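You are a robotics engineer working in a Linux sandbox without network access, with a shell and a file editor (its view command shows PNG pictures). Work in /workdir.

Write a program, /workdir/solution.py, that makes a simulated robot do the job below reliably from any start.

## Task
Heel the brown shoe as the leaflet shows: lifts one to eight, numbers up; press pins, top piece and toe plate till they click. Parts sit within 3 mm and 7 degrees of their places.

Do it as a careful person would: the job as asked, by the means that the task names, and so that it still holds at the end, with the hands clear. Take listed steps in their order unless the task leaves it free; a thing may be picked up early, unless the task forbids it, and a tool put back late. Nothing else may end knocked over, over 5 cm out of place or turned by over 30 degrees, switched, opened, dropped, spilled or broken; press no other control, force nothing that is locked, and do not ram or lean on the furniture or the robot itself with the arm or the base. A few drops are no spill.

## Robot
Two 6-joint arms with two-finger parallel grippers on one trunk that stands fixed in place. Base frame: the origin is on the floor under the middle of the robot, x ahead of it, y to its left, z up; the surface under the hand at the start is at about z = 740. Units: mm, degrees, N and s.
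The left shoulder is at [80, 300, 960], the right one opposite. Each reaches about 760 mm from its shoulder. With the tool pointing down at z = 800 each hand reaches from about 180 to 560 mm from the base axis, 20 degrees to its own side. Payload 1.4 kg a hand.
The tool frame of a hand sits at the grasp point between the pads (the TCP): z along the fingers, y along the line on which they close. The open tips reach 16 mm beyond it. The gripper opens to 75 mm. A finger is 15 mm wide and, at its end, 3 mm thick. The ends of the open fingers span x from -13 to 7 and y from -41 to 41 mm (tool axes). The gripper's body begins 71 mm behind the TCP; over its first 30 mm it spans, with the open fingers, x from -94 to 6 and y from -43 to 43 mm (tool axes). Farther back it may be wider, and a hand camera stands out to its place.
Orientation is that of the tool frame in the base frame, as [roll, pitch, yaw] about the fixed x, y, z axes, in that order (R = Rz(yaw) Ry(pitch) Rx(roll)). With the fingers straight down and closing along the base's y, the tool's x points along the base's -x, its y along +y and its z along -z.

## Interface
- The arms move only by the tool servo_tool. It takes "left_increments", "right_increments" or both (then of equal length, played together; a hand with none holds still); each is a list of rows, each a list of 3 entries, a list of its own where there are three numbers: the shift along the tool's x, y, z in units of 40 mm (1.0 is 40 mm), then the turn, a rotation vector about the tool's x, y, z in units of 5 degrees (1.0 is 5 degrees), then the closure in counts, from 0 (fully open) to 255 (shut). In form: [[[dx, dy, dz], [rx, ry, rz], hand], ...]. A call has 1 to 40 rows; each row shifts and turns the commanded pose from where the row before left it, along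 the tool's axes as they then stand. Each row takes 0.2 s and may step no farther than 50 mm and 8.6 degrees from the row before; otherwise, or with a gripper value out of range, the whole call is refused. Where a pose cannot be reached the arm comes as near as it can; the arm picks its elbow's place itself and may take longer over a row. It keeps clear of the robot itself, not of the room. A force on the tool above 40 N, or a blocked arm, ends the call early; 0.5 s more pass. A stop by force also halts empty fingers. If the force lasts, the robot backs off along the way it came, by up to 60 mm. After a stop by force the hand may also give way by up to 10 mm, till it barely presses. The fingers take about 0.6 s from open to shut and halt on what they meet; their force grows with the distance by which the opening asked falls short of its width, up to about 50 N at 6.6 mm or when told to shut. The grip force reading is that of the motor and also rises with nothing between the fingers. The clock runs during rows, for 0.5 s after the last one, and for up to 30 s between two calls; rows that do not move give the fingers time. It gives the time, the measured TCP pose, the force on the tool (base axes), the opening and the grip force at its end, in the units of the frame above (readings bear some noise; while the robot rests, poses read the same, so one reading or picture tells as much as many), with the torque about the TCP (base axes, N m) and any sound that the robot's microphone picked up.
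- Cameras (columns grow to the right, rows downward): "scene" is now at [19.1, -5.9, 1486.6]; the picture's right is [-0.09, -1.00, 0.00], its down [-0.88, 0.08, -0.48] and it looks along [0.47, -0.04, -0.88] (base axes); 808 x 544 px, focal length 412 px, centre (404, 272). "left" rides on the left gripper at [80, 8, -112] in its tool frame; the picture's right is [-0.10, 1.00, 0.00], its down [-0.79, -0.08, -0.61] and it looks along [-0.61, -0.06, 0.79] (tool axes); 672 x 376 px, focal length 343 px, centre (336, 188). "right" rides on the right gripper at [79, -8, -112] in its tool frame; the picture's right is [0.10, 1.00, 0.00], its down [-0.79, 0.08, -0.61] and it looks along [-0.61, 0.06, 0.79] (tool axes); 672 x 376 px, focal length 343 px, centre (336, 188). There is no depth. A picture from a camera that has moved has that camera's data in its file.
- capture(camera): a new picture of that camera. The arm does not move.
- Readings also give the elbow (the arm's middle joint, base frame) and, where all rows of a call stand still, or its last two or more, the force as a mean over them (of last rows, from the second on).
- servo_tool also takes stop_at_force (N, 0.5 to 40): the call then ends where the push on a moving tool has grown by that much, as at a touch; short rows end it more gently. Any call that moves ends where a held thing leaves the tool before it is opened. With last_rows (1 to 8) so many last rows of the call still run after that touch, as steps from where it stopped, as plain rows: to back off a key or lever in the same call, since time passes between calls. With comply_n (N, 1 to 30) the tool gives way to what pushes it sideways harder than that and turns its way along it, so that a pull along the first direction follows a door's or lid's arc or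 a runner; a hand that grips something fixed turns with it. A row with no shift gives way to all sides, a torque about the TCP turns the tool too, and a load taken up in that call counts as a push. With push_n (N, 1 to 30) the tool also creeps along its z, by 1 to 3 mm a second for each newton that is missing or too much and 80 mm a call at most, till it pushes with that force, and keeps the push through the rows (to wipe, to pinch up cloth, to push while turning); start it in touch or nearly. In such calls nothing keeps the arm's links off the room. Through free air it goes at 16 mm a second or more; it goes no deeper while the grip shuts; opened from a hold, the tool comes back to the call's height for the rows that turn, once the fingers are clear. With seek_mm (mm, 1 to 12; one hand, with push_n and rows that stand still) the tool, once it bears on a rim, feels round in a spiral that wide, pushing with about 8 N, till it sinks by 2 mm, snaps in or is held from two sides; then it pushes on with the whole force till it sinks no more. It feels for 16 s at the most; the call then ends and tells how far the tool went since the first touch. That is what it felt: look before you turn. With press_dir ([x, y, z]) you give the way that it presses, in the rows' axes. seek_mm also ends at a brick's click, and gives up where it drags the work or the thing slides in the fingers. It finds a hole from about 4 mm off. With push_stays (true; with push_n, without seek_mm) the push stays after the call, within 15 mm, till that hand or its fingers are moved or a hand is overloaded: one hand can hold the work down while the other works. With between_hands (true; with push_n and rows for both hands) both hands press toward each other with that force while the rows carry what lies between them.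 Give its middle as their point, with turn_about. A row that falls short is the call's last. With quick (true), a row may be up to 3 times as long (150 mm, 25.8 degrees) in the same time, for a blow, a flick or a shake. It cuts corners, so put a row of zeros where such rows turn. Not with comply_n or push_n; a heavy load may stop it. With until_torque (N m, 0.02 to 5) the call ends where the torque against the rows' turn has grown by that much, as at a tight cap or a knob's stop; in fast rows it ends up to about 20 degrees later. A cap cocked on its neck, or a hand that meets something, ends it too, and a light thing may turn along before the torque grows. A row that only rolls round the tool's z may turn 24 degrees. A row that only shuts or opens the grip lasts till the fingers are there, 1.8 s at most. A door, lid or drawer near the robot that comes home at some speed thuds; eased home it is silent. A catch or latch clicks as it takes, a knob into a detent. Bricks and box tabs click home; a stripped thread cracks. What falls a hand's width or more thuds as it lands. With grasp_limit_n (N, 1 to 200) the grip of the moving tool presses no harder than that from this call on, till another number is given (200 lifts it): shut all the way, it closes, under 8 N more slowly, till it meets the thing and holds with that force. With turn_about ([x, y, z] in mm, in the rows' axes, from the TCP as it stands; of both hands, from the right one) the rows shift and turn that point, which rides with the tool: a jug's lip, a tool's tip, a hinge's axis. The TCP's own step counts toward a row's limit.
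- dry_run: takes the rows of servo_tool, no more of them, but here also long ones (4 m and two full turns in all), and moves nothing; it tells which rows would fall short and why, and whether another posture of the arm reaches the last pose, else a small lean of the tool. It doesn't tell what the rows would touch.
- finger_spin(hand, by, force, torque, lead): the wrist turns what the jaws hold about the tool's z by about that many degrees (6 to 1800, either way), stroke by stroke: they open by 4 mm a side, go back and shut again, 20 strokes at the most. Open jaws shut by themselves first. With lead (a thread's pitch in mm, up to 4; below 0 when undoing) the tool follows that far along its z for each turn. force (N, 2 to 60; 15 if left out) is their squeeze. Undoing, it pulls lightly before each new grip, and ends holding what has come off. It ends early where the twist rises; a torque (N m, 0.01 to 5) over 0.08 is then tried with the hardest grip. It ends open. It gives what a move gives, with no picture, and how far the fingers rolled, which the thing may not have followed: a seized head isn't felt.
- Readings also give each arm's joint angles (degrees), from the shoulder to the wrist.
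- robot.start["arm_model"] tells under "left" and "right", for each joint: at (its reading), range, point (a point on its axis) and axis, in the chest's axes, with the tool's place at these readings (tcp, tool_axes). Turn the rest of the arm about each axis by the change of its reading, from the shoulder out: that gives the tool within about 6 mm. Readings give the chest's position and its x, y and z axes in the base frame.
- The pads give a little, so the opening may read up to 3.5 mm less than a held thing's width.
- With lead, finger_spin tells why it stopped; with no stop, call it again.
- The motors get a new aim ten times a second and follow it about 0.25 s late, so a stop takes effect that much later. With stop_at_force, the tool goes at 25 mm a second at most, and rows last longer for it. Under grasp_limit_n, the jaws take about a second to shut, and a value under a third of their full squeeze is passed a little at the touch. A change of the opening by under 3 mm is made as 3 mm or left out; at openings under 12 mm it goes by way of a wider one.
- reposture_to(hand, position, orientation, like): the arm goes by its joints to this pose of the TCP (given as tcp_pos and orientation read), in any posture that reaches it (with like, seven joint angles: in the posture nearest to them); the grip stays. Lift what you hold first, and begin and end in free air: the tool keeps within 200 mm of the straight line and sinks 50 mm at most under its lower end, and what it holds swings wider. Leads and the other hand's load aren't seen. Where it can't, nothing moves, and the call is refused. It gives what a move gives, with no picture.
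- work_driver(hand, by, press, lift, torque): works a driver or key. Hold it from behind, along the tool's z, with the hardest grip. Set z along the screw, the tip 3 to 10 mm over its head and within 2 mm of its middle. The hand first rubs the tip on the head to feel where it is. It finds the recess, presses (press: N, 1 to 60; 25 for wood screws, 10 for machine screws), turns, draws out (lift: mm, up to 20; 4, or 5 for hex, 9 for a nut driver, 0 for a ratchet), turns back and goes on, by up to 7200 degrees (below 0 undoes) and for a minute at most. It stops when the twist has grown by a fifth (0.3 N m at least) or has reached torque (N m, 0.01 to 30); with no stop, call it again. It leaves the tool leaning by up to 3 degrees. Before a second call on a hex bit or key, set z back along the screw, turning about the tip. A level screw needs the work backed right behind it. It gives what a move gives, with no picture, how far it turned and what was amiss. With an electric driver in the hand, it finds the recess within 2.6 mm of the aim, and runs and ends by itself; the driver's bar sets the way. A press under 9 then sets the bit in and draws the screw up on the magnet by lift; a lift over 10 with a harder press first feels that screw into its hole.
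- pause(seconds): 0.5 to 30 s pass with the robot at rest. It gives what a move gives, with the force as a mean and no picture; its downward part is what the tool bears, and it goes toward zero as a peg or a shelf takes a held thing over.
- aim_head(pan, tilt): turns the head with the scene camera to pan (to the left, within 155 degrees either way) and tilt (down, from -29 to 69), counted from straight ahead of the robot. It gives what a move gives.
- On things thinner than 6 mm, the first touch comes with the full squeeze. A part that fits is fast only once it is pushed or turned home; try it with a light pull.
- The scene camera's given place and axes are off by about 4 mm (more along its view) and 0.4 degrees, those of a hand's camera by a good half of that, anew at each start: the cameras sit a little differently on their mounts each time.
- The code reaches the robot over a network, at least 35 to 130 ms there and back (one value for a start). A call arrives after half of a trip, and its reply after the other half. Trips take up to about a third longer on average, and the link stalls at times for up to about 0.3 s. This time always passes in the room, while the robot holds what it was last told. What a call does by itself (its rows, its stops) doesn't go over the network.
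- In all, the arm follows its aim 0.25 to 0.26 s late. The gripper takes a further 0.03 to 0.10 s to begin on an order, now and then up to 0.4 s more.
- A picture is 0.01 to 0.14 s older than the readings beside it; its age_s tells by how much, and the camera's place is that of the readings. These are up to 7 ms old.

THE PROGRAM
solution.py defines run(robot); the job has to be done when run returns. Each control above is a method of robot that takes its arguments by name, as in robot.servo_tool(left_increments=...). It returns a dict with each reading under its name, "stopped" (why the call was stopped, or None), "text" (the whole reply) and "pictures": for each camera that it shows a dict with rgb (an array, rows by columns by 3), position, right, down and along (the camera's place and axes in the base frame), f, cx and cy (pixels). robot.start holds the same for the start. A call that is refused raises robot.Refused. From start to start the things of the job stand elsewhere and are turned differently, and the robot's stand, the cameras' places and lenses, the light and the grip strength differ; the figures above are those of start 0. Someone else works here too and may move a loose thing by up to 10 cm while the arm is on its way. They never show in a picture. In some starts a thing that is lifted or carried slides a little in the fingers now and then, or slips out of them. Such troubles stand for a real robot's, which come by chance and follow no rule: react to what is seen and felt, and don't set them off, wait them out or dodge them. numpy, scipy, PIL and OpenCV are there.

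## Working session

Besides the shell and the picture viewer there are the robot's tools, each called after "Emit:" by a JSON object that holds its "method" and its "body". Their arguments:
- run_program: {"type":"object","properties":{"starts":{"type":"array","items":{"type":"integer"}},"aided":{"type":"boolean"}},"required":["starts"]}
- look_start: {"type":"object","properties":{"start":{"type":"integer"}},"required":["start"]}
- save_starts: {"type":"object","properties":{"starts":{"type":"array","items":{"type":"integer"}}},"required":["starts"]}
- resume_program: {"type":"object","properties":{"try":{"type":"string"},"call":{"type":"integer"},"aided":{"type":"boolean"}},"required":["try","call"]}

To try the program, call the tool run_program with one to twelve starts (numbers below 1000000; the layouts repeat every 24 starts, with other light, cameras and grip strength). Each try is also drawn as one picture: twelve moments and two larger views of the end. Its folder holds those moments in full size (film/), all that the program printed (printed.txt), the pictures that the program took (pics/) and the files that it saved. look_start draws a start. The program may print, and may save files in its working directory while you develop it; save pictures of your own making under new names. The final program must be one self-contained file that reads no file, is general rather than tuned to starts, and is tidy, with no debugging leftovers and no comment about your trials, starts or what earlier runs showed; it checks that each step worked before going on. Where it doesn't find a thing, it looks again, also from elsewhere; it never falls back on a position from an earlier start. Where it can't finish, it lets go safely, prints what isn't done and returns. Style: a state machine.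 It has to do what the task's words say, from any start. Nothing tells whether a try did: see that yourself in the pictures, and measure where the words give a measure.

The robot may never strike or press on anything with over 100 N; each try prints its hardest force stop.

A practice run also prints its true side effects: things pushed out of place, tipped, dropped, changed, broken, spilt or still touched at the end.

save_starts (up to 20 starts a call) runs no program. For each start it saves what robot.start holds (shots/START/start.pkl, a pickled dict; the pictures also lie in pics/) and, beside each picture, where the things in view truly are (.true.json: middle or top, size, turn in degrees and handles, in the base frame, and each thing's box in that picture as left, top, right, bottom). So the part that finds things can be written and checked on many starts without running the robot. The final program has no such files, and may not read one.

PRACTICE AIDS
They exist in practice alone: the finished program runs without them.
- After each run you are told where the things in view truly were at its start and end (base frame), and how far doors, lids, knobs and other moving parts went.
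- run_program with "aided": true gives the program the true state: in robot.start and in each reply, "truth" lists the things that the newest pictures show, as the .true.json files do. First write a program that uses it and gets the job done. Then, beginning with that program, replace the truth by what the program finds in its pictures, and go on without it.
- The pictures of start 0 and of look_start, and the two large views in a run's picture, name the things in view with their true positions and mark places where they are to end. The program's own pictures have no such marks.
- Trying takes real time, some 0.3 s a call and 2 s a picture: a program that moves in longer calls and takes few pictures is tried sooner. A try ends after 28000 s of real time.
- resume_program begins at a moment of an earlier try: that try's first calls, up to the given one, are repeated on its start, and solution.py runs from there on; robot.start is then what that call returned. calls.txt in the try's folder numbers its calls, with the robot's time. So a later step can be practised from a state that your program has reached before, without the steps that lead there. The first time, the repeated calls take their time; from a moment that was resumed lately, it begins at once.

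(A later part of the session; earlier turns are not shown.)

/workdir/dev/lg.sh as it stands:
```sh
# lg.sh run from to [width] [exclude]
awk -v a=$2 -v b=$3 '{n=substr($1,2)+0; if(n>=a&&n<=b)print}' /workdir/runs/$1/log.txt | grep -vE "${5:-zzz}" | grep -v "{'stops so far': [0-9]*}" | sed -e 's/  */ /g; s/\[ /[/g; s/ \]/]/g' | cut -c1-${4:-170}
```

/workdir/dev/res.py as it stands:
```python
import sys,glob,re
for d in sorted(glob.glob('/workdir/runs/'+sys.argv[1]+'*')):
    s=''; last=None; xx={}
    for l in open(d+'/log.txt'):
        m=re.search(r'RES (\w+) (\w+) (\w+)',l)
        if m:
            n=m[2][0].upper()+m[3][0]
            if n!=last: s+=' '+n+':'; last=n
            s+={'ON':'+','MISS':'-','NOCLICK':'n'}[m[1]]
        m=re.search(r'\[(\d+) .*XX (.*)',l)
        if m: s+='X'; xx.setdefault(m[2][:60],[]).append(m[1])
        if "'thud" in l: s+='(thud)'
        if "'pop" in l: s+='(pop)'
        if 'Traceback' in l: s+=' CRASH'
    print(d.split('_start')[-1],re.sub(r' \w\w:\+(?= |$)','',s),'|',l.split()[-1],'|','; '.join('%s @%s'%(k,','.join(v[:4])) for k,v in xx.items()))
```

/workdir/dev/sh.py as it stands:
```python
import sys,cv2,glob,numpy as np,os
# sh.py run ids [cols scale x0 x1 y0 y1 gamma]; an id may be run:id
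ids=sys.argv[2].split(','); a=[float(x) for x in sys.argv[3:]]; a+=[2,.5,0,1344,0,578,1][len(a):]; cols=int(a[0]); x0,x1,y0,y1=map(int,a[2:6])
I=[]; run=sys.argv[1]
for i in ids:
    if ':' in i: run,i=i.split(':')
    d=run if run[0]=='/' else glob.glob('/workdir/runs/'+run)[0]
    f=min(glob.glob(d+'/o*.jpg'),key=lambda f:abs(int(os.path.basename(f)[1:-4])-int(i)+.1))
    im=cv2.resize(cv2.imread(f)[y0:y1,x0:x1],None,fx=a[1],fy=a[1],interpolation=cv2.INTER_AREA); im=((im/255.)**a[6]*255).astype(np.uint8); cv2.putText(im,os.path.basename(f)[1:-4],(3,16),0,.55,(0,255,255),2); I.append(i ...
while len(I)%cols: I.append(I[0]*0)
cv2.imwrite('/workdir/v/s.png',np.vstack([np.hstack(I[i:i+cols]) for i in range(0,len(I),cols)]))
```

Emit:
{"method": "run_program", "body": {"starts": [97,98,99,100,102,104,106,107,108,110,114,115]}}

```text
start 97: the program ran to its end; ended at 630 s after 395 calls; force stops 0; side effects: none; picture: runs/033_start97/film.png
truly, at the start (base frame, mm): number one heel lift middle [490.0, 405.0, 760.0], turned -90.0 degrees; number two heel lift middle [375.0, -181.0, 760.0], turned -90.0 degrees; number three heel lift middle [375.0, 297.0, 760.0], turned -90.0 degrees; number four heel lift middle [490.0, -289.0, 760.0], turned -90.0 degrees; number five heel lift middle [490.0, 295.0, 760.0], turned -90.0 degrees; number six heel lift middle [375.0, 398.0, 760.0], turned -90.0 degrees; number seven heel lift middle [375.0, -293.0, 760.0], turned -90.0 degrees; number eight heel lift middle [490.0, -189.0, 760.0], turned -90.0 degrees; toe plate middle [294.0, -97.0, 757.0], turned -90.0 degrees; brown lasted shoe middle [450.0, 25.0, 828.0], turned -90.0 degrees; heel building board middle [405.0, 55.0, 752.0], turned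 -90.0 degrees; blue sock middle [656.0, -369.0, 743.0], its own corners (two of the hem, then the upper outer ends) [[597.0, -511.0, 745.0], [727.0, -379.0, 744.0], [672.0, -205.0, 745.0], [614.0, -227.0, 748.0]], the middle of its top edge [643.0, -389.0, 743.0], 100% lying open; yellow duster middle [733.0, 409.0, 756.0], its own corners [[834.0, 457.0, 741.0], [808.0, 344.0, 741.0], [743.0, 309.0, 771.0], [621.0, 414.0, 741.0]], 36% lying open; blue sock middle [761.0, -369.0, 743.0], its own corners (two of the hem, then the upper outer ends) [[702.0, -512.0, 744.0], [832.0, -379.0, 744.0], [777.0, -205.0, 745.0], [719.0, -227.0, 748.0]], the middle of its top edge [748.0, -389.0, 743.0], 100% lying open; heel leaflet middle [724.0, 34.0, 873.0], turned -96.0 degrees; red flannel middle [669.0, 606.0, 758.0], its own corners [[613.0, 658.0, 741.0], [644.0, 551.0, 741.0], [775.0, 531.0, 741.0], [724.0, 717.0, 741.0]], 35% lying open
truly, at the end (base frame, mm): number one heel lift middle [451.0, 128.0, 874.0], turned -91.0 degrees; number two heel lift middle [450.0, 127.0, 879.0], turned -91.0 degrees; number three heel lift middle [450.0, 126.0, 883.0], turned -91.0 degrees; number four heel lift middle [450.0, 125.0, 887.0], turned -91.0 degrees; number five heel lift middle [451.0, 123.0, 892.0], turned -91.0 degrees; number six heel lift middle [451.0, 122.0, 896.0], turned -91.0 degrees; number seven heel lift middle [451.0, 120.0, 901.0], turned -91.0 degrees; number eight heel lift middle [451.0, 119.0, 905.0], turned -91.0 degrees; rubber top piece middle [450.0, 118.0, 913.0], turned -91.0 degrees; toe plate middle [453.0, -101.0, 908.0], turned -90.0 degrees; brown lasted shoe middle [450.0, 25.0, 828.0], turned -90.0 degrees; heel building board middle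 [405.0, 55.0, 752.0], turned -90.0 degrees; blue sock middle [656.0, -369.0, 743.0], its own corners (two of the hem, then the upper outer ends) [[597.0, -511.0, 745.0], [727.0, -379.0, 744.0], [672.0, -205.0, 745.0], [614.0, -227.0, 748.0]], the middle of its top edge [643.0, -389.0, 743.0], 100% lying open

start 98: the program ran to its end; ended at 921 s after 588 calls; force stops 0; side effects: none; picture: runs/033_start98/film.png
truly, at the start (base frame, mm): number one heel lift middle [590.0, 405.0, 760.0], turned -90.0 degrees; number two heel lift middle [475.0, -181.0, 760.0], turned -90.0 degrees; number three heel lift middle [475.0, 297.0, 760.0], turned -90.0 degrees; number four heel lift middle [590.0, -289.0, 760.0], turned -90.0 degrees; number five heel lift middle [590.0, 295.0, 760.0], turned -90.0 degrees; number six heel lift middle [475.0, 398.0, 760.0], turned -90.0 degrees; number seven heel lift middle [475.0, -293.0, 760.0], turned -90.0 degrees; number eight heel lift middle [590.0, -189.0, 760.0], turned -90.0 degrees; rubber top piece middle [395.0, 130.0, 762.0], turned -90.0 degrees; toe plate middle [394.0, -97.0, 757.0], turned -90.0 degrees; heel building board middle [505.0, 55.0, 752.0], turned -90.0 degrees; brown lasted shoe middle [550.0, 25.0, 828.0], turned -90.0 degrees; blue sock middle [756.0, -369.0, 743.0], its own corners (two of the hem, then the upper outer ends) [[697.0, -511.0, 745.0], [827.0, -379.0, 744.0], [772.0, -205.0, 745.0], [714.0, -227.0, 748.0]], the middle of its top edge [743.0, -389.0, 743.0], 100% lying open; box lid middle [310.0, -648.0, 668.0], turned -90.0 degrees; right-foot cork footbed middle [605.0, 392.0, 514.0], turned 90.0 degrees
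truly, at the end (base frame, mm): number one heel lift middle [550.0, 128.0, 874.0], turned -90.0 degrees; number two heel lift middle [551.0, 126.0, 879.0], turned -90.0 degrees; number three heel lift middle [551.0, 125.0, 883.0], turned -90.0 degrees; number four heel lift middle [551.0, 124.0, 887.0], turned -90.0 degrees; number five heel lift middle [551.0, 122.0, 892.0], turned -90.0 degrees; number six heel lift middle [551.0, 121.0, 896.0], turned -90.0 degrees; number seven heel lift middle [551.0, 119.0, 901.0], turned -90.0 degrees; number eight heel lift middle [551.0, 119.0, 905.0], turned -90.0 degrees; rubber top piece middle [550.0, 118.0, 913.0], turned -91.0 degrees; toe plate middle [553.0, -101.0, 908.0], turned -90.0 degrees; yellow right-foot shoe last middle [140.0, -648.0, 1074.0], turned 99.0 degrees; brown lasted shoe middle [550.0, 25.0, 828.0], turned -90.0 degrees; heel building board middle [505.0, 55.0, 752.0], turned -90.0 degrees

start 99: the program ran to its end; ended at 633 s after 469 calls; force stops 0; side effects: none; picture: runs/033_start99/film.png
truly, at the start (base frame, mm): number one heel lift middle [590.0, 355.0, 760.0], turned -90.0 degrees; number two heel lift middle [475.0, -231.0, 760.0], turned -90.0 degrees; number three heel lift middle [475.0, 247.0, 760.0], turned -90.0 degrees; number four heel lift middle [590.0, -339.0, 760.0], turned -90.0 degrees; number five heel lift middle [590.0, 245.0, 760.0], turned -90.0 degrees; number six heel lift middle [475.0, 348.0, 760.0], turned -90.0 degrees; number seven heel lift middle [475.0, -343.0, 760.0], turned -90.0 degrees; number eight heel lift middle [590.0, -239.0, 760.0], turned -90.0 degrees; heel pin middle [395.0, -60.0, 775.0], turned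 -90.0 degrees; rubber top piece middle [395.0, 80.0, 762.0], turned -90.0 degrees; toe plate middle [394.0, -147.0, 757.0], turned -90.0 degrees; brown lasted shoe middle [550.0, -25.0, 828.0], turned -90.0 degrees; heel building board middle [505.0, 5.0, 752.0], turned -90.0 degrees; blue sock middle [756.0, -419.0, 743.0], its own corners (two of the hem, then the upper outer ends) [[697.0, -561.0, 745.0], [827.0, -429.0, 744.0], [772.0, -255.0, 745.0], [714.0, -277.0, 748.0]], the middle of its top edge [743.0, -439.0, 743.0], 100% lying open; right-foot cork footbed middle [605.0, 342.0, 514.0], turned 90.0 degrees; right-foot sandal sole middle [605.0, 210.0, 524.0], turned 90.0 degrees
truly, at the end (base frame, mm): number one heel lift middle [590.0, 355.0, 760.0], turned -90.0 degrees; number two heel lift middle [475.0, -232.0, 760.0], turned -90.0 degrees; number three heel lift middle [475.0, 247.0, 760.0], turned -90.0 degrees; number four heel lift middle [590.0, -339.0, 760.0], turned -90.0 degrees; number five heel lift middle [590.0, 244.0, 760.0], turned -90.0 degrees; number six heel lift middle [475.0, 348.0, 760.0], turned -90.0 degrees; number seven heel lift middle [475.0, -343.0, 760.0], turned -90.0 degrees; number eight heel lift middle [590.0, -239.0, 760.0], turned -90.0 degrees; heel pin middle [551.0, 54.0, 887.0], turned -68.0 degrees; heel pin middle [387.0, -56.0, 767.0], turned -135.0 degrees; rubber top piece middle [395.0, 79.0, 762.0], turned -90.0 degrees; toe plate middle [394.0, -147.0, 757.0], turned -90.0 degrees; yellow right-foot shoe last middle [140.0, -698.0, 1074.0], turned 99.0 degrees; brown lasted shoe middle [551.0, -26.0, 828.0], turned -90.0 degrees; heel building board middle [505.0, 5.0, 752.0], turned -90.0 degrees
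Stopped: the pin 2 does not click. Not done: pin 2, lift 1, lift 2, lift 3, lift 4, lift 5, lift 6, lift 7, lift 8, top piece, toe plate.

start 100: the program ran to its end; ended at 573 s after 366 calls; force stops 0; side effects: none; picture: runs/033_start100/film.png
truly, at the start (base frame, mm): number one heel lift middle [590.0, 305.0, 760.0], turned -90.0 degrees; number two heel lift middle [475.0, -281.0, 760.0], turned -90.0 degrees; number three heel lift middle [475.0, 197.0, 760.0], turned -90.0 degrees; number four heel lift middle [590.0, -389.0, 760.0], turned -90.0 degrees; number five heel lift middle [590.0, 195.0, 760.0], turned -90.0 degrees; number six heel lift middle [475.0, 298.0, 760.0], turned -90.0 degrees; number seven heel lift middle [475.0, -393.0, 760.0], turned -90.0 degrees; number eight heel lift middle [590.0, -289.0, 760.0], turned -90.0 degrees; heel pin middle [395.0, -65.0, 775.0], turned -90.0 degrees; heel pin middle [395.0, -110.0, 775.0], turned -90.0 degrees; rubber top piece middle [395.0, 30.0, 762.0], turned -90.0 degrees; toe plate middle [394.0, -197.0, 757.0], turned -90.0 degrees; brown lasted shoe middle [550.0, -75.0, 828.0], turned -90.0 degrees; heel building board middle [505.0, -45.0, 752.0], turned -90.0 degrees; blue sock middle [756.0, -469.0, 743.0], its own corners (two of the hem, then the upper outer ends) [[697.0, -611.0, 745.0], [827.0, -479.0, 744.0], [772.0, -305.0, 745.0], [714.0, -327.0, 748.0]], the middle of its top edge [743.0, -489.0, 743.0], 100% lying open; right-foot cork footbed middle [605.0, 292.0, 514.0], turned 90.0 degrees
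truly, at the end (base frame, mm): number one heel lift middle [550.0, 28.0, 874.0], turned -90.0 degrees; number two heel lift middle [550.0, 27.0, 879.0], turned -90.0 degrees; number three heel lift middle [550.0, 25.0, 883.0], turned -90.0 degrees; number four heel lift middle [550.0, 23.0, 887.0], turned -90.0 degrees; number five heel lift middle [551.0, 22.0, 892.0], turned -90.0 degrees; number six heel lift middle [551.0, 21.0, 896.0], turned -90.0 degrees; number seven heel lift middle [551.0, 20.0, 901.0], turned -90.0 degrees; number eight heel lift middle [551.0, 19.0, 905.0], turned -90.0 degrees; rubber top piece middle [550.0, 18.0, 913.0], turned -90.0 degrees; toe plate middle [553.0, -201.0, 908.0], turned -90.0 degrees; brown lasted shoe middle [550.0, -75.0, 828.0], turned -90.0 degrees; heel building board middle [505.0, -45.0, 752.0], turned -90.0 degrees

start 102: the program ran to its end; ended at 711 s after 444 calls; force stops 0; side effects: none; picture: runs/033_start102/film.png
truly, at the start (base frame, mm): number one heel lift middle [540.0, 405.0, 760.0], turned -90.0 degrees; number two heel lift middle [425.0, -181.0, 760.0], turned -90.0 degrees; number three heel lift middle [425.0, 297.0, 760.0], turned -90.0 degrees; number four heel lift middle [540.0, -289.0, 760.0], turned -90.0 degrees; number five heel lift middle [540.0, 295.0, 760.0], turned -90.0 degrees; number six heel lift middle [425.0, 398.0, 760.0], turned -90.0 degrees; number seven heel lift middle [425.0, -293.0, 760.0], turned -90.0 degrees; rubber top piece middle [345.0, 130.0, 762.0], turned -90.0 degrees; toe plate middle [344.0, -97.0, 757.0], turned -90.0 degrees; heel building board middle [455.0, 55.0, 752.0], turned -90.0 degrees; brown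 lasted shoe middle [500.0, 25.0, 828.0], turned -90.0 degrees; blue sock middle [706.0, -369.0, 743.0], its own corners (two of the hem, then the upper outer ends) [[647.0, -511.0, 745.0], [777.0, -379.0, 744.0], [722.0, -205.0, 745.0], [664.0, -227.0, 748.0]], the middle of its top edge [693.0, -389.0, 743.0], 100% lying open; right-foot cork footbed middle [555.0, 392.0, 514.0], turned 90.0 degrees; yellow duster middle [783.0, 409.0, 756.0], its own corners [[884.0, 457.0, 741.0], [858.0, 344.0, 741.0], [793.0, 309.0, 771.0], [671.0, 414.0, 741.0]], 36% lying open; box lid middle [260.0, -648.0, 668.0], turned -90.0 degrees; blue sock middle [811.0, -369.0, 743.0], its own corners (two of the hem, then the upper outer ends) [[752.0, -512.0, 744.0], [882.0, -379.0, 744.0], [827.0, -205.0, 745.0], [769.0, -227.0, 748.0]], the middle of its top edge [798.0, -389.0, 743.0], 100% lying open
truly, at the end (base frame, mm): number one heel lift middle [500.0, 128.0, 874.0], turned -90.0 degrees; number two heel lift middle [500.0, 127.0, 879.0], turned -90.0 degrees; number three heel lift middle [500.0, 126.0, 883.0], turned -90.0 degrees; number four heel lift middle [500.0, 124.0, 887.0], turned -91.0 degrees; number five heel lift middle [500.0, 122.0, 892.0], turned -90.0 degrees; number six heel lift middle [501.0, 121.0, 896.0], turned -91.0 degrees; number seven heel lift middle [501.0, 120.0, 901.0], turned -91.0 degrees; number eight heel lift middle [501.0, 119.0, 905.0], turned -91.0 degrees; rubber top piece middle [500.0, 118.0, 913.0], turned -91.0 degrees; toe plate middle [503.0, -101.0, 908.0], turned -90.0 degrees; brown lasted shoe middle [500.0, 25.0, 828.0], turned -90.0 degrees; heel building board middle [455.0, 55.0, 752.0], turned -90.0 degrees

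start 104: the program ran to its end; ended at 722 s after 442 calls; force stops 0; side effects: none; picture: runs/033_start104/film.png
truly, at the start (base frame, mm): number one heel lift middle [490.0, 405.0, 760.0], turned -90.0 degrees; number two heel lift middle [375.0, -181.0, 760.0], turned -90.0 degrees; number three heel lift middle [375.0, 297.0, 760.0], turned -90.0 degrees; number four heel lift middle [490.0, -289.0, 760.0], turned -90.0 degrees; number five heel lift middle [490.0, 295.0, 760.0], turned -90.0 degrees; number six heel lift middle [375.0, 398.0, 760.0], turned -90.0 degrees; number seven heel lift middle [375.0, -293.0, 760.0], turned -90.0 degrees; number eight heel lift middle [490.0, -189.0, 760.0], turned -90.0 degrees; rubber top piece middle [295.0, 130.0, 762.0], turned -90.0 degrees; toe plate middle [294.0, -97.0, 757.0], turned -90.0 degrees; brown lasted shoe middle [450.0, 25.0, 828.0], turned -90.0 degrees; heel building board middle [405.0, 55.0, 752.0], turned -90.0 degrees; blue sock middle [656.0, -369.0, 743.0], its own corners (two of the hem, then the upper outer ends) [[597.0, -511.0, 745.0], [727.0, -379.0, 744.0], [672.0, -205.0, 745.0], [614.0, -227.0, 748.0]], the middle of its top edge [643.0, -389.0, 743.0], 100% lying open; yellow duster middle [733.0, 409.0, 756.0], its own corners [[834.0, 457.0, 741.0], [808.0, 344.0, 741.0], [743.0, 309.0, 771.0], [621.0, 414.0, 741.0]], 36% lying open; blue sock middle [761.0, -369.0, 743.0], its own corners (two of the hem, then the upper outer ends) [[702.0, -512.0, 744.0], [832.0, -379.0, 744.0], [777.0, -205.0, 745.0], [719.0, -227.0, 748.0]], the middle of its top edge [748.0, -389.0, 743.0], 100% lying open; heel leaflet middle [720.0, 34.0, 873.0], turned -92.0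 degrees
truly, at the end (base frame, mm): number one heel lift middle [450.0, 127.0, 874.0], turned -90.0 degrees; number two heel lift middle [450.0, 126.0, 879.0], turned -90.0 degrees; number three heel lift middle [451.0, 125.0, 883.0], turned -90.0 degrees; number four heel lift middle [451.0, 123.0, 887.0], turned -91.0 degrees; number five heel lift middle [451.0, 122.0, 892.0], turned -90.0 degrees; number six heel lift middle [451.0, 121.0, 896.0], turned -90.0 degrees; number seven heel lift middle [451.0, 119.0, 901.0], turned -90.0 degrees; number eight heel lift middle [451.0, 118.0, 905.0], turned -90.0 degrees; rubber top piece middle [450.0, 118.0, 913.0], turned -90.0 degrees; toe plate middle [453.0, -101.0, 908.0], turned -90.0 degrees; brown lasted shoe middle [450.0, 25.0, 828.0], turned -90.0 degrees; heel building board middle [405.0, 55.0, 752.0], turned -90.0 degrees; blue sock middle [656.0, -369.0, 743.0], its own corners (two of the hem, then the upper outer ends) [[597.0, -511.0, 745.0], [727.0, -379.0, 744.0], [672.0, -205.0, 745.0], [614.0, -227.0, 748.0]], the middle of its top edge [643.0, -389.0, 743.0], 100% lying open

start 106: the program ran to its end; ended at 592 s after 373 calls; force stops 0; side effects: none; picture: runs/033_start106/film.png
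truly, at the start (base frame, mm): number one heel lift middle [540.0, 255.0, 760.0], turned -90.0 degrees; number two heel lift middle [425.0, -331.0, 760.0], turned -90.0 degrees; number three heel lift middle [425.0, 147.0, 760.0], turned -90.0 degrees; number four heel lift middle [540.0, -439.0, 760.0], turned -90.0 degrees; number five heel lift middle [540.0, 145.0, 760.0], turned -90.0 degrees; number six heel lift middle [425.0, 248.0, 760.0], turned -90.0 degrees; number seven heel lift middle [425.0, -443.0, 760.0], turned -90.0 degrees; number eight heel lift middle [540.0, -339.0, 760.0], turned -90.0 degrees; heel pin middle [345.0, -115.0, 775.0], turned -90.0 degrees; heel pin middle [345.0, -160.0, 775.0], turned -90.0 degrees; rubber top piece middle [345.0, -20.0, 762.0], turned -90.0 degrees; toe plate middle [344.0, -247.0, 757.0], turned -90.0 degrees; brown lasted shoe middle [500.0, -125.0, 828.0], turned -90.0 degrees; heel building board middle [455.0, -95.0, 752.0], turned -90.0 degrees; red flannel middle [719.0, 456.0, 758.0], its own corners [[663.0, 508.0, 741.0], [694.0, 401.0, 741.0], [825.0, 381.0, 741.0], [774.0, 567.0, 741.0]], 35% lying open; blue sock middle [706.0, -519.0, 743.0], its own corners (two of the hem, then the upper outer ends) [[647.0, -661.0, 745.0], [777.0, -529.0, 744.0], [722.0, -355.0, 745.0], [664.0, -377.0, 748.0]], the middle of its top edge [693.0, -539.0, 743.0], 100% lying open
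truly, at the end (base frame, mm): number one heel lift middle [500.0, -22.0, 874.0], turned -90.0 degrees; number two heel lift middle [500.0, -23.0, 879.0], turned -90.0 degrees; number three heel lift middle [500.0, -24.0, 883.0], turned -90.0 degrees; number four heel lift middle [500.0, -25.0, 887.0], turned -90.0 degrees; number five heel lift middle [500.0, -27.0, 892.0], turned -90.0 degrees; number six heel lift middle [500.0, -28.0, 896.0], turned -90.0 degrees; number seven heel lift middle [500.0, -29.0, 901.0], turned -91.0 degrees; number eight heel lift middle [500.0, -30.0, 905.0], turned -91.0 degrees; heel pin middle [500.0, -45.0, 887.0], turned -90.0 degrees; heel pin middle [500.0, -23.0, 887.0], turned -82.0 degrees; rubber top piece middle [500.0, -32.0, 913.0], turned -91.0 degrees; brown lasted shoe middle [500.0, -125.0, 828.0], turned -90.0 degrees; heel building board middle [455.0, -95.0, 752.0], turned -90.0 degrees

start 107: the program ran to its end; ended at 668 s after 418 calls; force stops 0; side effects: none; picture: runs/033_start107/film.png
truly, at the start (base frame, mm): number one heel lift middle [540.0, 455.0, 760.0], turned -90.0 degrees; number two heel lift middle [425.0, -131.0, 760.0], turned -90.0 degrees; number three heel lift middle [425.0, 347.0, 760.0], turned -90.0 degrees; number four heel lift middle [540.0, -239.0, 760.0], turned -90.0 degrees; number five heel lift middle [540.0, 345.0, 760.0], turned -90.0 degrees; number six heel lift middle [425.0, 448.0, 760.0], turned -90.0 degrees; number seven heel lift middle [425.0, -243.0, 760.0], turned -90.0 degrees; number eight heel lift middle [540.0, -139.0, 760.0], turned -90.0 degrees; rubber top piece middle [345.0, 180.0, 762.0], turned -90.0 degrees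; toe plate middle [344.0, -47.0, 757.0], turned -90.0 degrees; brown lasted shoe middle [500.0, 75.0, 828.0], turned -90.0 degrees; heel building board middle [455.0, 105.0, 752.0], turned -90.0 degrees; blue sock middle [706.0, -319.0, 743.0], its own corners (two of the hem, then the upper outer ends) [[647.0, -461.0, 745.0], [777.0, -329.0, 744.0], [722.0, -155.0, 745.0], [664.0, -177.0, 748.0]], the middle of its top edge [693.0, -339.0, 743.0], 100% lying open; right-foot sandal sole middle [555.0, 310.0, 524.0], turned 90.0 degrees; left-foot cork footbed middle [555.0, -232.0, 514.0], turned 90.0 degrees; right-foot cork footbed middle [555.0, 442.0, 514.0], turned 90.0 degrees
truly, at the end (base frame, mm): number one heel lift middle [500.0, 178.0, 874.0], turned -90.0 degrees; number two heel lift middle [500.0, 177.0, 879.0], turned -90.0 degrees; number three heel lift middle [500.0, 175.0, 883.0], turned -90.0 degrees; number four heel lift middle [500.0, 174.0, 887.0], turned -90.0 degrees; number five heel lift middle [500.0, 173.0, 892.0], turned -90.0 degrees; number six heel lift middle [501.0, 171.0, 896.0], turned -90.0 degrees; number seven heel lift middle [501.0, 170.0, 901.0], turned -90.0 degrees; number eight heel lift middle [500.0, 170.0, 905.0], turned -90.0 degrees; rubber top piece middle [500.0, 168.0, 913.0], turned -91.0 degrees; toe plate middle [503.0, -51.0, 908.0], turned -90.0 degrees; brown lasted shoe middle [500.0, 75.0, 828.0], turned -90.0 degrees; heel building board middle [455.0, 105.0, 752.0], turned -90.0 degrees; yellow right-foot shoe last middle [90.0, -598.0, 1074.0], turned 99.0 degrees

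start 108: the program ran to its end; ended at 546 s after 353 calls; force stops 0; side effects: none; picture: runs/033_start108/film.png
truly, at the start (base frame, mm): number one heel lift middle [540.0, 355.0, 760.0], turned -90.0 degrees; number two heel lift middle [425.0, -231.0, 760.0], turned -90.0 degrees; number three heel lift middle [425.0, 247.0, 760.0], turned -90.0 degrees; number four heel lift middle [540.0, -339.0, 760.0], turned -90.0 degrees; number five heel lift middle [540.0, 245.0, 760.0], turned -90.0 degrees; number six heel lift middle [425.0, 348.0, 760.0], turned -90.0 degrees; number seven heel lift middle [425.0, -343.0, 760.0], turned -90.0 degrees; number eight heel lift middle [540.0, -239.0, 760.0], turned -90.0 degrees; rubber top piece middle [345.0, 80.0, 762.0], turned -90.0 degrees; toe plate middle [344.0, -147.0, 757.0], turned -90.0 degrees; brown lasted shoe middle [500.0, -25.0, 828.0], turned -90.0 degrees; heel building board middle [455.0, 5.0, 752.0], turned -90.0 degrees; blue sock middle [706.0, -419.0, 743.0], its own corners (two of the hem, then the upper outer ends) [[647.0, -561.0, 745.0], [777.0, -429.0, 744.0], [722.0, -255.0, 745.0], [664.0, -277.0, 748.0]], the middle of its top edge [693.0, -439.0, 743.0], 100% lying open; yellow duster middle [783.0, 359.0, 756.0], its own corners [[884.0, 407.0, 741.0], [858.0, 294.0, 741.0], [793.0, 259.0, 771.0], [671.0, 364.0, 741.0]], 36% lying open; red flannel middle [719.0, 556.0, 758.0], its own corners [[663.0, 608.0, 741.0], [694.0, 501.0, 741.0], [825.0, 481.0, 741.0], [774.0, 667.0, 741.0]], 35% lying open
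truly, at the end (base frame, mm): number one heel lift middle [500.0, 78.0, 874.0], turned -89.0 degrees; number two heel lift middle [500.0, 77.0, 879.0], turned -89.0 degrees; number three heel lift middle [500.0, 75.0, 883.0], turned -89.0 degrees; number four heel lift middle [500.0, 75.0, 887.0], turned -91.0 degrees; number five heel lift middle [500.0, 73.0, 892.0], turned -91.0 degrees; number six heel lift middle [500.0, 72.0, 896.0], turned -92.0 degrees; number seven heel lift middle [501.0, 71.0, 901.0], turned -92.0 degrees; number eight heel lift middle [500.0, 69.0, 905.0], turned -92.0 degrees; rubber top piece middle [500.0, 68.0, 913.0], turned -91.0 degrees; toe plate middle [503.0, -151.0, 908.0], turned -90.0 degrees; brown lasted shoe middle [500.0, -25.0, 828.0], turned -90.0 degrees; heel building board middle [455.0, 5.0, 752.0], turned -90.0 degrees

start 110: the program ran to its end; ended at 521 s after 335 calls; force stops 0; side effects: none; picture: runs/033_start110/film.png
truly, at the start (base frame, mm): number one heel lift middle [540.0, 305.0, 760.0], turned -90.0 degrees; number two heel lift middle [425.0, -281.0, 760.0], turned -90.0 degrees; number three heel lift middle [425.0, 197.0, 760.0], turned -90.0 degrees; number four heel lift middle [540.0, -389.0, 760.0], turned -90.0 degrees; number five heel lift middle [540.0, 195.0, 760.0], turned -90.0 degrees; number six heel lift middle [425.0, 298.0, 760.0], turned -90.0 degrees; number seven heel lift middle [425.0, -393.0, 760.0], turned -90.0 degrees; number eight heel lift middle [540.0, -289.0, 760.0], turned -90.0 degrees; heel pin middle [345.0, -110.0, 775.0], turned -90.0 degrees; rubber top piece middle [345.0, 30.0, 762.0], turned -90.0 degrees; toe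 plate middle [344.0, -197.0, 757.0], turned -90.0 degrees; brown lasted shoe middle [500.0, -75.0, 828.0], turned -90.0 degrees; heel building board middle [455.0, -45.0, 752.0], turned -90.0 degrees; green box left lid wing middle [482.0, 208.0, 621.0], turned to 0.0 degrees (shut 90.0, open 0.0); blue sock middle [706.0, -469.0, 743.0], its own corners (two of the hem, then the upper outer ends) [[647.0, -611.0, 745.0], [777.0, -479.0, 744.0], [722.0, -305.0, 745.0], [664.0, -327.0, 748.0]], the middle of its top edge [693.0, -489.0, 743.0], 100% lying open; left-foot sandal sole middle [555.0, -250.0, 524.0], turned 90.0 degrees
truly, at the end (base frame, mm): number one heel lift middle [500.0, 28.0, 874.0], turned -90.0 degrees; number two heel lift middle [500.0, 27.0, 879.0], turned -90.0 degrees; number three heel lift middle [500.0, 25.0, 883.0], turned -90.0 degrees; number four heel lift middle [501.0, 25.0, 887.0], turned -90.0 degrees; number five heel lift middle [501.0, 23.0, 892.0], turned -90.0 degrees; number six heel lift middle [501.0, 22.0, 896.0], turned -91.0 degrees; number seven heel lift middle [501.0, 21.0, 901.0], turned -91.0 degrees; number eight heel lift middle [501.0, 20.0, 905.0], turned -90.0 degrees; rubber top piece middle [500.0, 18.0, 913.0], turned -91.0 degrees; toe plate middle [503.0, -201.0, 908.0], turned -90.0 degrees; brown lasted shoe middle [500.0, -75.0, 828.0], turned -90.0 degrees; green box left lid wing middle [482.0, 208.0, 621.0], turned to 0.0 degrees (shut 90.0, open 0.0); heel building board middle [455.0, -45.0, 752.0], turned -90.0 degrees
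truly, parts that move: green box left lid wing turns from 90 (shut) to 0 (open) degrees: 0 at the start, 0 to 0 on the way, 0 at the end

start 114: the program ran to its end; ended at 675 s after 433 calls; force stops 0; side effects: none; picture: runs/033_start114/film.png
truly, at the start (base frame, mm): number one heel lift middle [490.0, 405.0, 760.0], turned -90.0 degrees; number two heel lift middle [375.0, -181.0, 760.0], turned -90.0 degrees; number three heel lift middle [375.0, 297.0, 760.0], turned -90.0 degrees; number four heel lift middle [490.0, -289.0, 760.0], turned -90.0 degrees; number five heel lift middle [490.0, 295.0, 760.0], turned -90.0 degrees; number six heel lift middle [375.0, 398.0, 760.0], turned -90.0 degrees; number seven heel lift middle [375.0, -293.0, 760.0], turned -90.0 degrees; number eight heel lift middle [490.0, -189.0, 760.0], turned -90.0 degrees; rubber top piece middle [295.0, 130.0, 762.0], turned -90.0 degrees; toe plate middle [294.0, -97.0, 757.0], turned -90.0 degrees; brown lasted shoe middle [450.0, 25.0, 828.0], turned -90.0 degrees; heel building board middle [405.0, 55.0, 752.0], turned -90.0 degrees; blue sock middle [656.0, -369.0, 743.0], its own corners (two of the hem, then the upper outer ends) [[597.0, -511.0, 745.0], [727.0, -379.0, 744.0], [672.0, -205.0, 745.0], [614.0, -227.0, 748.0]], the middle of its top edge [643.0, -389.0, 743.0], 100% lying open; yellow duster middle [733.0, 409.0, 756.0], its own corners [[834.0, 457.0, 741.0], [808.0, 344.0, 741.0], [743.0, 309.0, 771.0], [621.0, 414.0, 741.0]], 36% lying open; blue sock middle [761.0, -369.0, 743.0], its own corners (two of the hem, then the upper outer ends) [[702.0, -512.0, 744.0], [832.0, -379.0, 744.0], [777.0, -205.0, 745.0], [719.0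, -227.0, 748.0]], the middle of its top edge [748.0, -389.0, 743.0], 100% lying open; heel leaflet middle [718.0, 59.0, 873.0], turned -92.0 degrees
truly, at the end (base frame, mm): number one heel lift middle [450.0, 127.0, 874.0], turned -90.0 degrees; number two heel lift middle [450.0, 126.0, 879.0], turned -90.0 degrees; number three heel lift middle [450.0, 125.0, 883.0], turned -90.0 degrees; number four heel lift middle [450.0, 124.0, 887.0], turned -90.0 degrees; number five heel lift middle [450.0, 122.0, 892.0], turned -90.0 degrees; number six heel lift middle [450.0, 121.0, 896.0], turned -90.0 degrees; number seven heel lift middle [450.0, 120.0, 901.0], turned -90.0 degrees; number eight heel lift middle [449.0, 119.0, 905.0], turned -90.0 degrees; rubber top piece middle [450.0, 118.0, 913.0], turned -90.0 degrees; toe plate middle [453.0, -101.0, 908.0], turned -90.0 degrees; brown lasted shoe middle [450.0, 25.0, 828.0], turned -90.0 degrees; heel building board middle [405.0, 55.0, 752.0], turned -90.0 degrees; blue sock middle [656.0, -369.0, 743.0], its own corners (two of the hem, then the upper outer ends) [[597.0, -511.0, 745.0], [727.0, -379.0, 744.0], [672.0, -205.0, 745.0], [614.0, -227.0, 748.0]], the middle of its top edge [643.0, -389.0, 743.0], 100% lying open

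start 115: the program ran to its end; ended at 582 s after 375 calls; force stops 0; side effects: none; picture: runs/033_start115/film.png
truly, at the start (base frame, mm): number one heel lift middle [590.0, 255.0, 760.0], turned -90.0 degrees; number two heel lift middle [475.0, -331.0, 760.0], turned -90.0 degrees; number three heel lift middle [475.0, 147.0, 760.0], turned -90.0 degrees; number four heel lift middle [590.0, -439.0, 760.0], turned -90.0 degrees; number five heel lift middle [590.0, 145.0, 760.0], turned -90.0 degrees; number six heel lift middle [475.0, 248.0, 760.0], turned -90.0 degrees; number seven heel lift middle [475.0, -443.0, 760.0], turned -90.0 degrees; number eight heel lift middle [590.0, -339.0, 760.0], turned -90.0 degrees; heel pin middle [395.0, -115.0, 775.0], turned -90.0 degrees; heel pin middle [395.0, -160.0, 775.0], turned -90.0 degrees; rubber top piece middle [395.0, -20.0, 762.0], turned -90.0 degrees; toe plate middle [394.0, -247.0, 757.0], turned -90.0 degrees; brown lasted shoe middle [550.0, -125.0, 828.0], turned -90.0 degrees; heel building board middle [505.0, -95.0, 752.0], turned -90.0 degrees; green box left lid wing middle [532.0, 158.0, 621.0], turned to 0.0 degrees (shut 90.0, open 0.0); left-foot sandal sole middle [605.0, -300.0, 524.0], turned 90.0 degrees
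truly, at the end (base frame, mm): number one heel lift middle [551.0, -22.0, 874.0], turned -92.0 degrees; number two heel lift middle [551.0, -23.0, 879.0], turned -91.0 degrees; number three heel lift middle [551.0, -25.0, 883.0], turned -90.0 degrees; number four heel lift middle [551.0, -26.0, 887.0], turned -91.0 degrees; number five heel lift middle [551.0, -27.0, 892.0], turned -91.0 degrees; number six heel lift middle [550.0, -28.0, 896.0], turned -90.0 degrees; number seven heel lift middle [551.0, -30.0, 901.0], turned -89.0 degrees; number eight heel lift middle [551.0, -32.0, 905.0], turned -89.0 degrees; heel pin middle [551.0, -45.0, 887.0], turned -85.0 degrees; heel pin middle [550.0, -23.0, 887.0], turned -84.0 degrees; rubber top piece middle [550.0, -32.0, 913.0], turned -89.0 degrees; toe plate middle [553.0, -251.0, 908.0], turned -90.0 degrees; brown lasted shoe middle [550.0, -125.0, 828.0], turned -90.0 degrees; heel building board middle [505.0, -95.0, 752.0], turned -90.0 degrees; green box left lid wing middle [532.0, 158.0, 621.0], turned to 0.0 degrees (shut 90.0, open 0.0)
truly, parts that move: green box left lid wing turns from 90 (shut) to 0 (open) degrees: 0 at the start, 0 to 0 on the way, 0 at the end
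```

```bash
cd /workdir; python dev/res.py 033 | cut -c1-260; for s in 97 98 99 100 102 104 106 107 108 110 114 115; do echo -n "$s:$(grep -c "snap\|'heard': .*click" runs/033_start$s/log.txt) "; done; echo; grep "sits toe" runs/033_start106/log.txt
```

```text
100  L1:--+ Tp:++ | 1091 | 
102  L7:--+ Tp:+n++ | 1427 | 
104  Tp:+n++ | 1462 | 
106  L4:--+ Tp:++ | 1186 | 
107  Tp:++ | 1280 | 
108  Tp:++ | 999 | 
110  Tp:++ | 974 | 
114  L3:-+ Tp:+--+ | 1221 | 
115  L5:-+ Tp:++ | 1217 | 
97  L8:--+ Tp:++ | 1292 | 
98  L8:----X----X+ Tp:+n+--+ | 1763 | offer lift 8 the lift 8 does not go on @392,434
99  P2:----X----X--+n+nX+n+n+n+nX+n+n+n+nX+n+n+n+nX | 1570 | offer pin 2 the pin 2 does not go on @95,144; push pin 2 the pin 2 does not click @214,305,385,458
97:4 98:4 99:1 100:4 102:4 104:4 106:4 107:4 108:4 110:4 114:4 115:4 
[355 568] sits toe plate [ 0.7   0.06  2.26  1.12 -0.89  0.54]
[372 589] sits toe plate [ 0.32  0.11  0.68  0.81 -0.64  0.14]
```

```bash
cd /workdir; grep -n "pin 2" runs/033_start99/log.txt | grep -E "RES|==|XX|plan" | cut -c1-170 | head -30
```

```text
59:[51 73] == REACH pin 2 
60:[51 73] plan pin 2 left tilt 27 yaw -47 z 749.1 to shoe [48. 42. 92. 18. 91.  1.] [25. 44. 61. 46. 91.  1.]
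69:[58 84] == OFFER pin 2 
78:[66 95] RES MISS pin 2 l 28 try 0 swung [1.4 2.4 5.1 1.8] seen [2.5 3.  5.8 1.7] tops 
81:[68 98] == OFFER pin 2 
89:[75 107] RES MISS pin 2 l 28 try 1 swung [2.8 2.4 5.7 0.5] seen [3.6 3.4 6.1 0.4] tops 
92:[76 109] == OFFER pin 2 
101:[84 120] RES MISS pin 2 l 29 try 2 swung [ 1.7  0.5  5.2 -0. ] seen [ 2.1  2.   5.7 -0.1] tops 
104:[86 123] == OFFER pin 2 
114:[95 135] RES MISS pin 2 l 30 try 3 swung [1.3 3.3 4.6 0.3] seen [2.3 4.2 5.1 0.3] tops 
115:[95 135] XX offer pin 2 the pin 2 does not go on
116:[95 135] == RECOVER pin 2 the pin 2 does not go on
118:[98 138] == OFFER pin 2 
128:[107 150] RES MISS pin 2 l 31 try 4 swung [ 3.   1.7  4.3 -0.2] seen [ 4.2  2.2  4.9 -0.2] tops 
131:[109 153] == OFFER pin 2 
140:[117 165] RES MISS pin 2 l 32 try 5 swung [2.6 3.2 4.3 0.8] seen [3.6 3.9 4.9 0.7] tops 
143:[119 167] == OFFER pin 2 
153:[128 179] RES MISS pin 2 l 32 try 6 swung [ 1.5  0.3  3.9 -0.2] seen [ 2.3  1.4  4.5 -0.2] tops 
156:[130 182] == OFFER pin 2 
171:[144 204] RES MISS pin 2 l 32 try 7 swung [2.9 0.3 3.8 0.2] seen [3.4 1.3 4.3 0.1] tops 
172:[144 204] XX offer pin 2 the pin 2 does not go on
173:[144 204] == RECOVER pin 2 the pin 2 does not go on
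175:[148 208] == OFFER pin 2 
184:[156 220] RES MISS pin 2 l 33 try 8 swung [1.8 1.7 3.9 0.9] seen [2.8 2.7 4.4 0.8] tops 
187:[158 222] == OFFER pin 2 
195:[165 232] RES MISS pin 2 l 33 try 9 swung [1.6 2.2 4.1 0.8] seen [1.8 3.  4.3 0.9] tops 
198:[167 234] == OFFER pin 2 
214:[181 256] RES ON pin 2 l 33 try 10 swung [2.1 3.3 3.3 1.1] seen [3.  4.  3.8 1. ] tops 
215:[181 256] == PUSH pin 2 
225:[190 266] RES NOCLICK pin 2 l 33 try 10 swung [2.1 3.3 3.3 1.1] seen [6.  6.4 5.2 0.9] tops 
```

```bash
cd /workdir; sh dev/lg.sh 033_start99 28 96 210; python dev/sh.py 033_start99 60,64,66,75 2 1.5 220 460 60 250
```

```text
[28 45] settle [2, 3, 4, 5] [44. 34. 107. 7. 90. 1.] dq [0.01 0.23 -0.28 -0.08 0.11 -0.05] dp [1.28 -0.85 -0.2]
[29 45] look l block:0.89/0.70 ~L2:1.00/0.23 ~L8:0.75/0.68 toe plate:0.88/1.00 ~top piece:1.00/0.32 pin 1:0.94/1.00[-0.1 0.1 0.1 -0.2 0.2 0.] pin 2:1.00/0.33
[29 45] lined up [0.36 0.65 -0.21 0.21 0.13 -0.32] 0.2
[30 46] grip 3.6 [-0.43 0.19 36.25]
[31 46] look l block:0.96/0.75 L2:0.89/0.70 toe plate:0.93/1.00 ~top piece:1.00/0.30 pin 2:0.98/0.88
[31 46] opening 3.6
[31 46] == OFFER pin 1 
[32 53] settle [0, 1, 2, 3, 4, 5] [27. 44. 55. 49. 91. 1.] dq [0.08 0.33 -0.11 -0.1 0.17 -0.09] dp [0.52 -0.51 -2.19]
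[33 53] look l shoe:1.00/0.82[1.5 -0.1 -0.5 0.2 0.1 0.2] ~L2:1.00/0.25 pin 1:0.98/0.55[0.1 0.2 0.1 -0.5 0.1 -0.]
[34 56] settle [2, 3, 4, 5] [27. 43. 60. 44. 92. 2.] dq [0.03 0.07 -0.4 0.1 0.07 -0.11] dp [0.99 -0.55 1.67]
[35 56] look l shoe:0.98/0.88[0.1 0.1 0.2 -0. 0. 0.1] pin 1:0.98/0.55[0.1 0.1 -0. -0.4 0.4 -0.]
[35 56] lined up [0.18 0.46 0. -0.07 0.46 0.76] 9.5
[38 60] swing -16.5 missing 1.4 [0.75 -0.09 6.32 -0.52 0.79 0.66] [-9.3 5. 0.9]
[39 60] look l shoe:1.00/0.87[-0.1 0.7 -1.4 0.1 -0.1 -0.] pin 1:0.95/0.53[0.2 0.2 0.1 -0.2 0.2 -0.]
[39 60] inhand [0.33 0.34 -0.19 -0.12 0.19 -0.21]
[39 60] RES ON pin 1 l 30 try 0 swung [0.7 -0.1 -4.2 0.7] seen [1.2 1.3 -3.2 0.7] tops 
[39 60] == PUSH pin 1 
[40 61] bear 4 [1.18 0.73 7.37 -0.56 0.72 0.57] [-1.1 1.1 2.9]
[41 62] bear 8 [0.72 0.37 4.68 -0.63 0.78 0.67] [3.7 -2.3 6.7]
[42 62] bear 12 [-0.13 -0.06 1.73 -0.87 1.11 0.72] [-4.5 2.4 8.2]
[43 64] bear 16 [-0.74 -1.65 -0.62 -1.16 1.37 0.62] [-1. 0.1 13.2]
[44 64] !! servo_tool {'heard': 'snap'}
[44 64] bear 20 [-0.94 -2.5 -5.85 -1.53 1.7 0.52] [-2.1 2. 15.8]
[45 66] bear 24 [-2.41 -3.52 -8.89 -1.82 1.96 0.52] [-3.3 2. 22.3]
[46 67] bear 8 [0.45 0.51 -2.96 -0.94 1.17 0.62] [-2.9 1.1 8.5]
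[47 69] bear 0 [1.57 1.12 -0.3 -0.65 0.92 0.72] [-3.3 2.3 -1.9]
[48 70] == CHECK pin 1 
[50 73] look l shoe:0.99/0.82[-0.3 -1.7 1.5 -0.2 -0. 0.] L5:1.00/0.89 ~L1:1.00/0.23 pin 1:0.98/1.00[-0. -0.1 -0.2 0.3 -0.3 0.]
[50 73] sits pin 1 [-0. -0.03 0.61 0.52 -0.29 0.]
[51 73] look l shoe:0.99/0.82[0.1 0.1 0.1 0. -0. -0.] L5:1.00/0.89 ~L1:1.00/0.23 pin 1:0.98/1.00[0. -0.1 -0.1 0.2 -0.3 -0.]
[51 73] == REACH pin 2 
[51 73] plan pin 2 left tilt 27 yaw -47 z 749.1 to shoe [48. 42. 92. 18. 91. 1.] [25. 44. 61. 46. 91. 1.]
[53 80] settle [0, 1, 2, 3, 4, 5] [48. 38. 89. 24. 91. 1.] dq [-0.03 0.11 -0.26 -0.1 -0.02 0.01] dp [1.32 -1.1 0.67]
[54 80] look l ~L7:1.00/0.31 ~L8:0.87/0.50 toe plate:0.91/1.00 ~block:0.97/0.36 pin 2:0.98/1.00[-0.1 -0.1 -0.1 0.2 -0.6 0.]
[55 82] settle [2, 3, 4, 5] [48. 41. 92. 18. 90. 2.] dq [0.01 0.19 -0.2 0.12 -0.06 0.02] dp [-0.03 -0.35 -0.71]
[56 82] look l ~L8:0.75/0.40 toe plate:0.87/0.70 block:0.94/0.72 pin 2:0.90/1.00[-0.1 0.1 -0. -0. 0.1 0.]
[56 82] lined up [1.08 -0.6 -0.56 0.27 0.32 -0.18] 0.2
[57 84] grip 3.3 [-0.44 -0.98 36.39]
[58 84] look l ~L2:0.97/0.20 L7:0.97/0.68 toe plate:0.92/0.92 block:0.96/0.70
[58 84] opening 3.3
[58 84] == OFFER pin 2 
[59 90] settle [0, 1, 2, 3, 4, 5] [25. 45. 52. 54. 91. 2.] dq [0.06 0.22 0.17 -0.15 -0.02 -0.01] dp [-0.28 -0.56 -2.75]
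[60 90] look l shoe:1.00/0.82[1.5 0.1 -1. 0.2 -0. 0.2] pin 1:0.93/1.00 pin 2:0.83/0.55[-1. -0.8 -1.2 -0.3 1. 0.]
[61 93] settle [2, 3, 4, 5] [25. 43. 57. 49. 92. 3.] dq [-0.04 -0.36 0.19 -0.17 -0.08 -0.21] dp [0.24 0.24 2.32]
[62 93] look l shoe:1.00/0.81[0.2 0.5 -0. 0.1 0.1 -0.1] pin 1:0.95/1.00 pin 2:0.90/0.55[-0.2 -0.1 -0.5 -0.6 0.8 -0.]
[63 93] look l shoe:1.00/0.81[0.2 0.1 0.1 0. 0.1 -0.] pin 1:0.95/1.00 pin 2:0.90/0.55[0. 0. -0.4 -0.7 0.8 -0.]
[63 93] lined up [-0.71 0.14 -0. 0.09 0.74 1.71] 10.0
[65 95] swing -17.0 missing 6.8 [1.35 2.38 15.63 0.47 0.39 1.76] [-12.8 5.9 2.8]
[66 95] look l shoe:0.98/0.81[0.4 0.1 -1.9 0.2 -0.1 0.1] pin 1:0.98/1.00 pin 2:0.85/0.55[0.1 0. -0.4 -0.7 0.8 -0.]
[66 95] RES MISS pin 2 l 28 try 0 swung [1.4 2.4 5.1 1.8] seen [2.5 3. 5.8 1.7] tops 
[68 98] swing 10.0 missing 0.1 [3.89 4.72 28.18 1.16 -0.4 1.77] [-0.2 0.5 -2.7]
[68 98] inhand [-0.33 0.14 -1.53 -0.1 0.81 0.05]
[68 98] == OFFER pin 2 
[69 102] settle [0, 1, 2, 3, 4, 5] [25. 44. 54. 52. 90. 1.] dq [0.02 0.18 0.01 -0.13 0.01 -0.07] dp [0.36 -0.27 -1.47]
[70 102] look l shoe:1.00/0.80[0.5 -2.3 0.5 -0.1 0. 0.1] pin 1:0.93/1.00 pin 2:0.93/0.55[0.1 0.1 -0.3 -0.8 1. -0.]
[71 105] settle [2, 3, 4, 5] [25. 44. 56. 49. 91. 2.] dq [0.03 0.09 -0.46 0.45 -0.01 -0.01] dp [-0.25 -0.28 1.22]
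[72 105] look l shoe:0.99/0.84[-0.1 0.6 -0. 0. 0. -0.] pin 1:0.96/1.00 pin 2:0.98/0.55[0.1 0.1 -0.3 -0.8 1. -0.]
[72 105] lined up [-0.26 -0.03 -0. -0.94 1.24 0.47] 9.3
[74 107] swing -16.3 missing 7.0 [2.79 2.44 16.19 -0.59 0.83 0.47] [-2.8 1.3 6.]
[75 107] look l shoe:0.99/0.85[0.1 0.7 -1. 0.1 -0.1 0.1] pin 1:0.96/1.00 pin 2:0.93/0.55[0.2 0.1 -0.3 -0.8 0.9 -0.]
[75 107] RES MISS pin 2 l 28 try 1 swung [2.8 2.4 5.7 0.5] seen [3.6 3.4 6.1 0.4] tops 
[76 109] swing 10.0 missing -0.4 [4.29 3.04 25.57 -0.2 0.44 0.33] [10.2 -3.9 2.]
[76 109] inhand [-0.3 0.09 -1.86 -0.85 1.6 0.05]
[76 109] == OFFER pin 2 
[77 113] settle [0, 1, 2, 3, 4, 5] [25. 42. 58. 49. 90. 2.] dq [0.02 0.13 -0.07 0.08 -0.09 0.06] dp [-0.32 -0.45 -0.9]
[78 113] look l shoe:0.99/0.81[-0.1 -0.9 0.5 -0.1 0.1 -0.] pin 1:0.93/1.00 pin 2:0.98/0.55[0.2 0.1 -0.3 -0.8 0.8 -0.]
[79 116] settle [2, 3, 4, 5] [25. 42. 60. 47. 90. 2.] dq [-0. 0.08 -0.53 0.72 -0.14 -0.01] dp [-0.91 -0.01 1.35]
[80 118] settle [3, 4, 5] [25. 42. 60. 47. 90. 1.] dq [0.05 -0.06 -0.09 0.14 0.05 -0.04] dp [-0.31 -0.17 0.86]
[81 118] look l shoe:1.00/0.85[-0. 0.3 0.3 -0. 0. -0.] pin 1:0.98/1.00 pin 2:0.93/0.55[0.2 0.2 -0.3 -0.7 1. -0.]
[81 118] lined up [-0.25 -0.18 -0. -1. 1.3 -0.02] 10.5
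[83 120] swing -17.5 missing 7.7 [1.66 0.53 15.67 -0.69 0.94 -0.02] [-6. 3. 5.9]
[84 120] look l shoe:1.00/0.86[-0.5 0.9 -1.3 0.1 -0.1 0.1] pin 1:0.98/1.00 pin 2:0.90/0.55[0.2 0.2 -0.3 -0.7 1. -0.]
[84 120] RES MISS pin 2 l 29 try 2 swung [1.7 0.5 5.2 -0.] seen [2.1 2. 5.7 -0.1] tops 
[86 123] swing 10.0 missing -2.0 [3.54 3.84 30.11 0.16 0.02 -0.12] [0.1 -0.4 -1.6]
[86 123] inhand [-0.25 0.15 -2.1 -1.47 2.31 0.05]
[86 123] == OFFER pin 2 
[87 127] settle [0, 1, 2, 3, 4, 5] [25. 41. 60. 47. 90. 2.] dq [0.02 0.19 -0.16 0.16 -0.09 -0.06] dp [-0.27 -0.34 -1.01]
[88 127] look l shoe:1.00/0.81[0.5 -1.4 0.3 -0. 0. -0.1] pin 1:0.98/1.00 pin 2:0.93/0.55[0.2 0.2 -0.3 -0.8 0.6 -0.]
[89 130] settle [2, 3, 4, 5] [25. 41. 62. 45. 91. 2.] dq [0.04 -0. -0.57 0.63 0.15 0.06] dp [-0.24 0.1 2.41]
[90 130] look l shoe:0.99/0.85[-0.3 0.4 0.1 -0. 0. -0.] pin 1:0.98/1.00 pin 2:0.95/0.55[0.2 0.2 -0.2 -0.7 0.7 -0.]
[91 132] settle [2, 3, 4, 5] [25. 41. 63. 44. 91. 2.] dq [0.05 -0.09 -0.08 0.08 0.21 -0.02] dp [0.08 0.09 1.15]
[92 132] look l shoe:1.00/0.85[-0.3 0.3 0.3 -0.1 0.1 -0.] pin 1:0.98/1.00 pin 2:0.93/0.55[0.2 0.2 -0.3 -0.7 0.7 -0.]
[92 132] lined up [-0.41 0.64 -0. -0.65 1.1 0.42] 8.9
[94 135] swing -15.9 missing 7.8 [1.31 3.26 15.07 -0.32 0.72 0.32] [-6.1 2.7 3.7]
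[95 135] look l shoe:0.98/0.87[0.1 0.6 -1.3 0.1 -0.1 -0.] pin 1:0.98/1.00 pin 2:0.93/0.55[0.3 0.2 -0.3 -0.7 0.8 -0.]
[95 135] RES MISS pin 2 l 30 try 3 swung [1.3 3.3 4.6 0.3] seen [2.3 4.2 5.1 0.3] tops 
[95 135] XX offer pin 2 the pin 2 does not go on
[95 135] == RECOVER pin 2 the pin 2 does not go on
```

View /workdir/v/s.png

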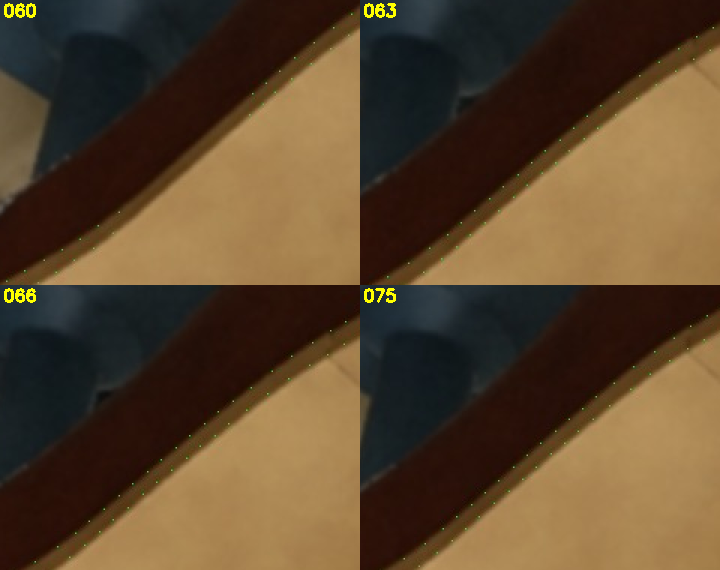

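```bash
cd /workdir; python dev/sh.py 033_start99 35,56,58,60,63,66,72,95 4 1.3 480 860 180 560
```

```text
(no output)
```

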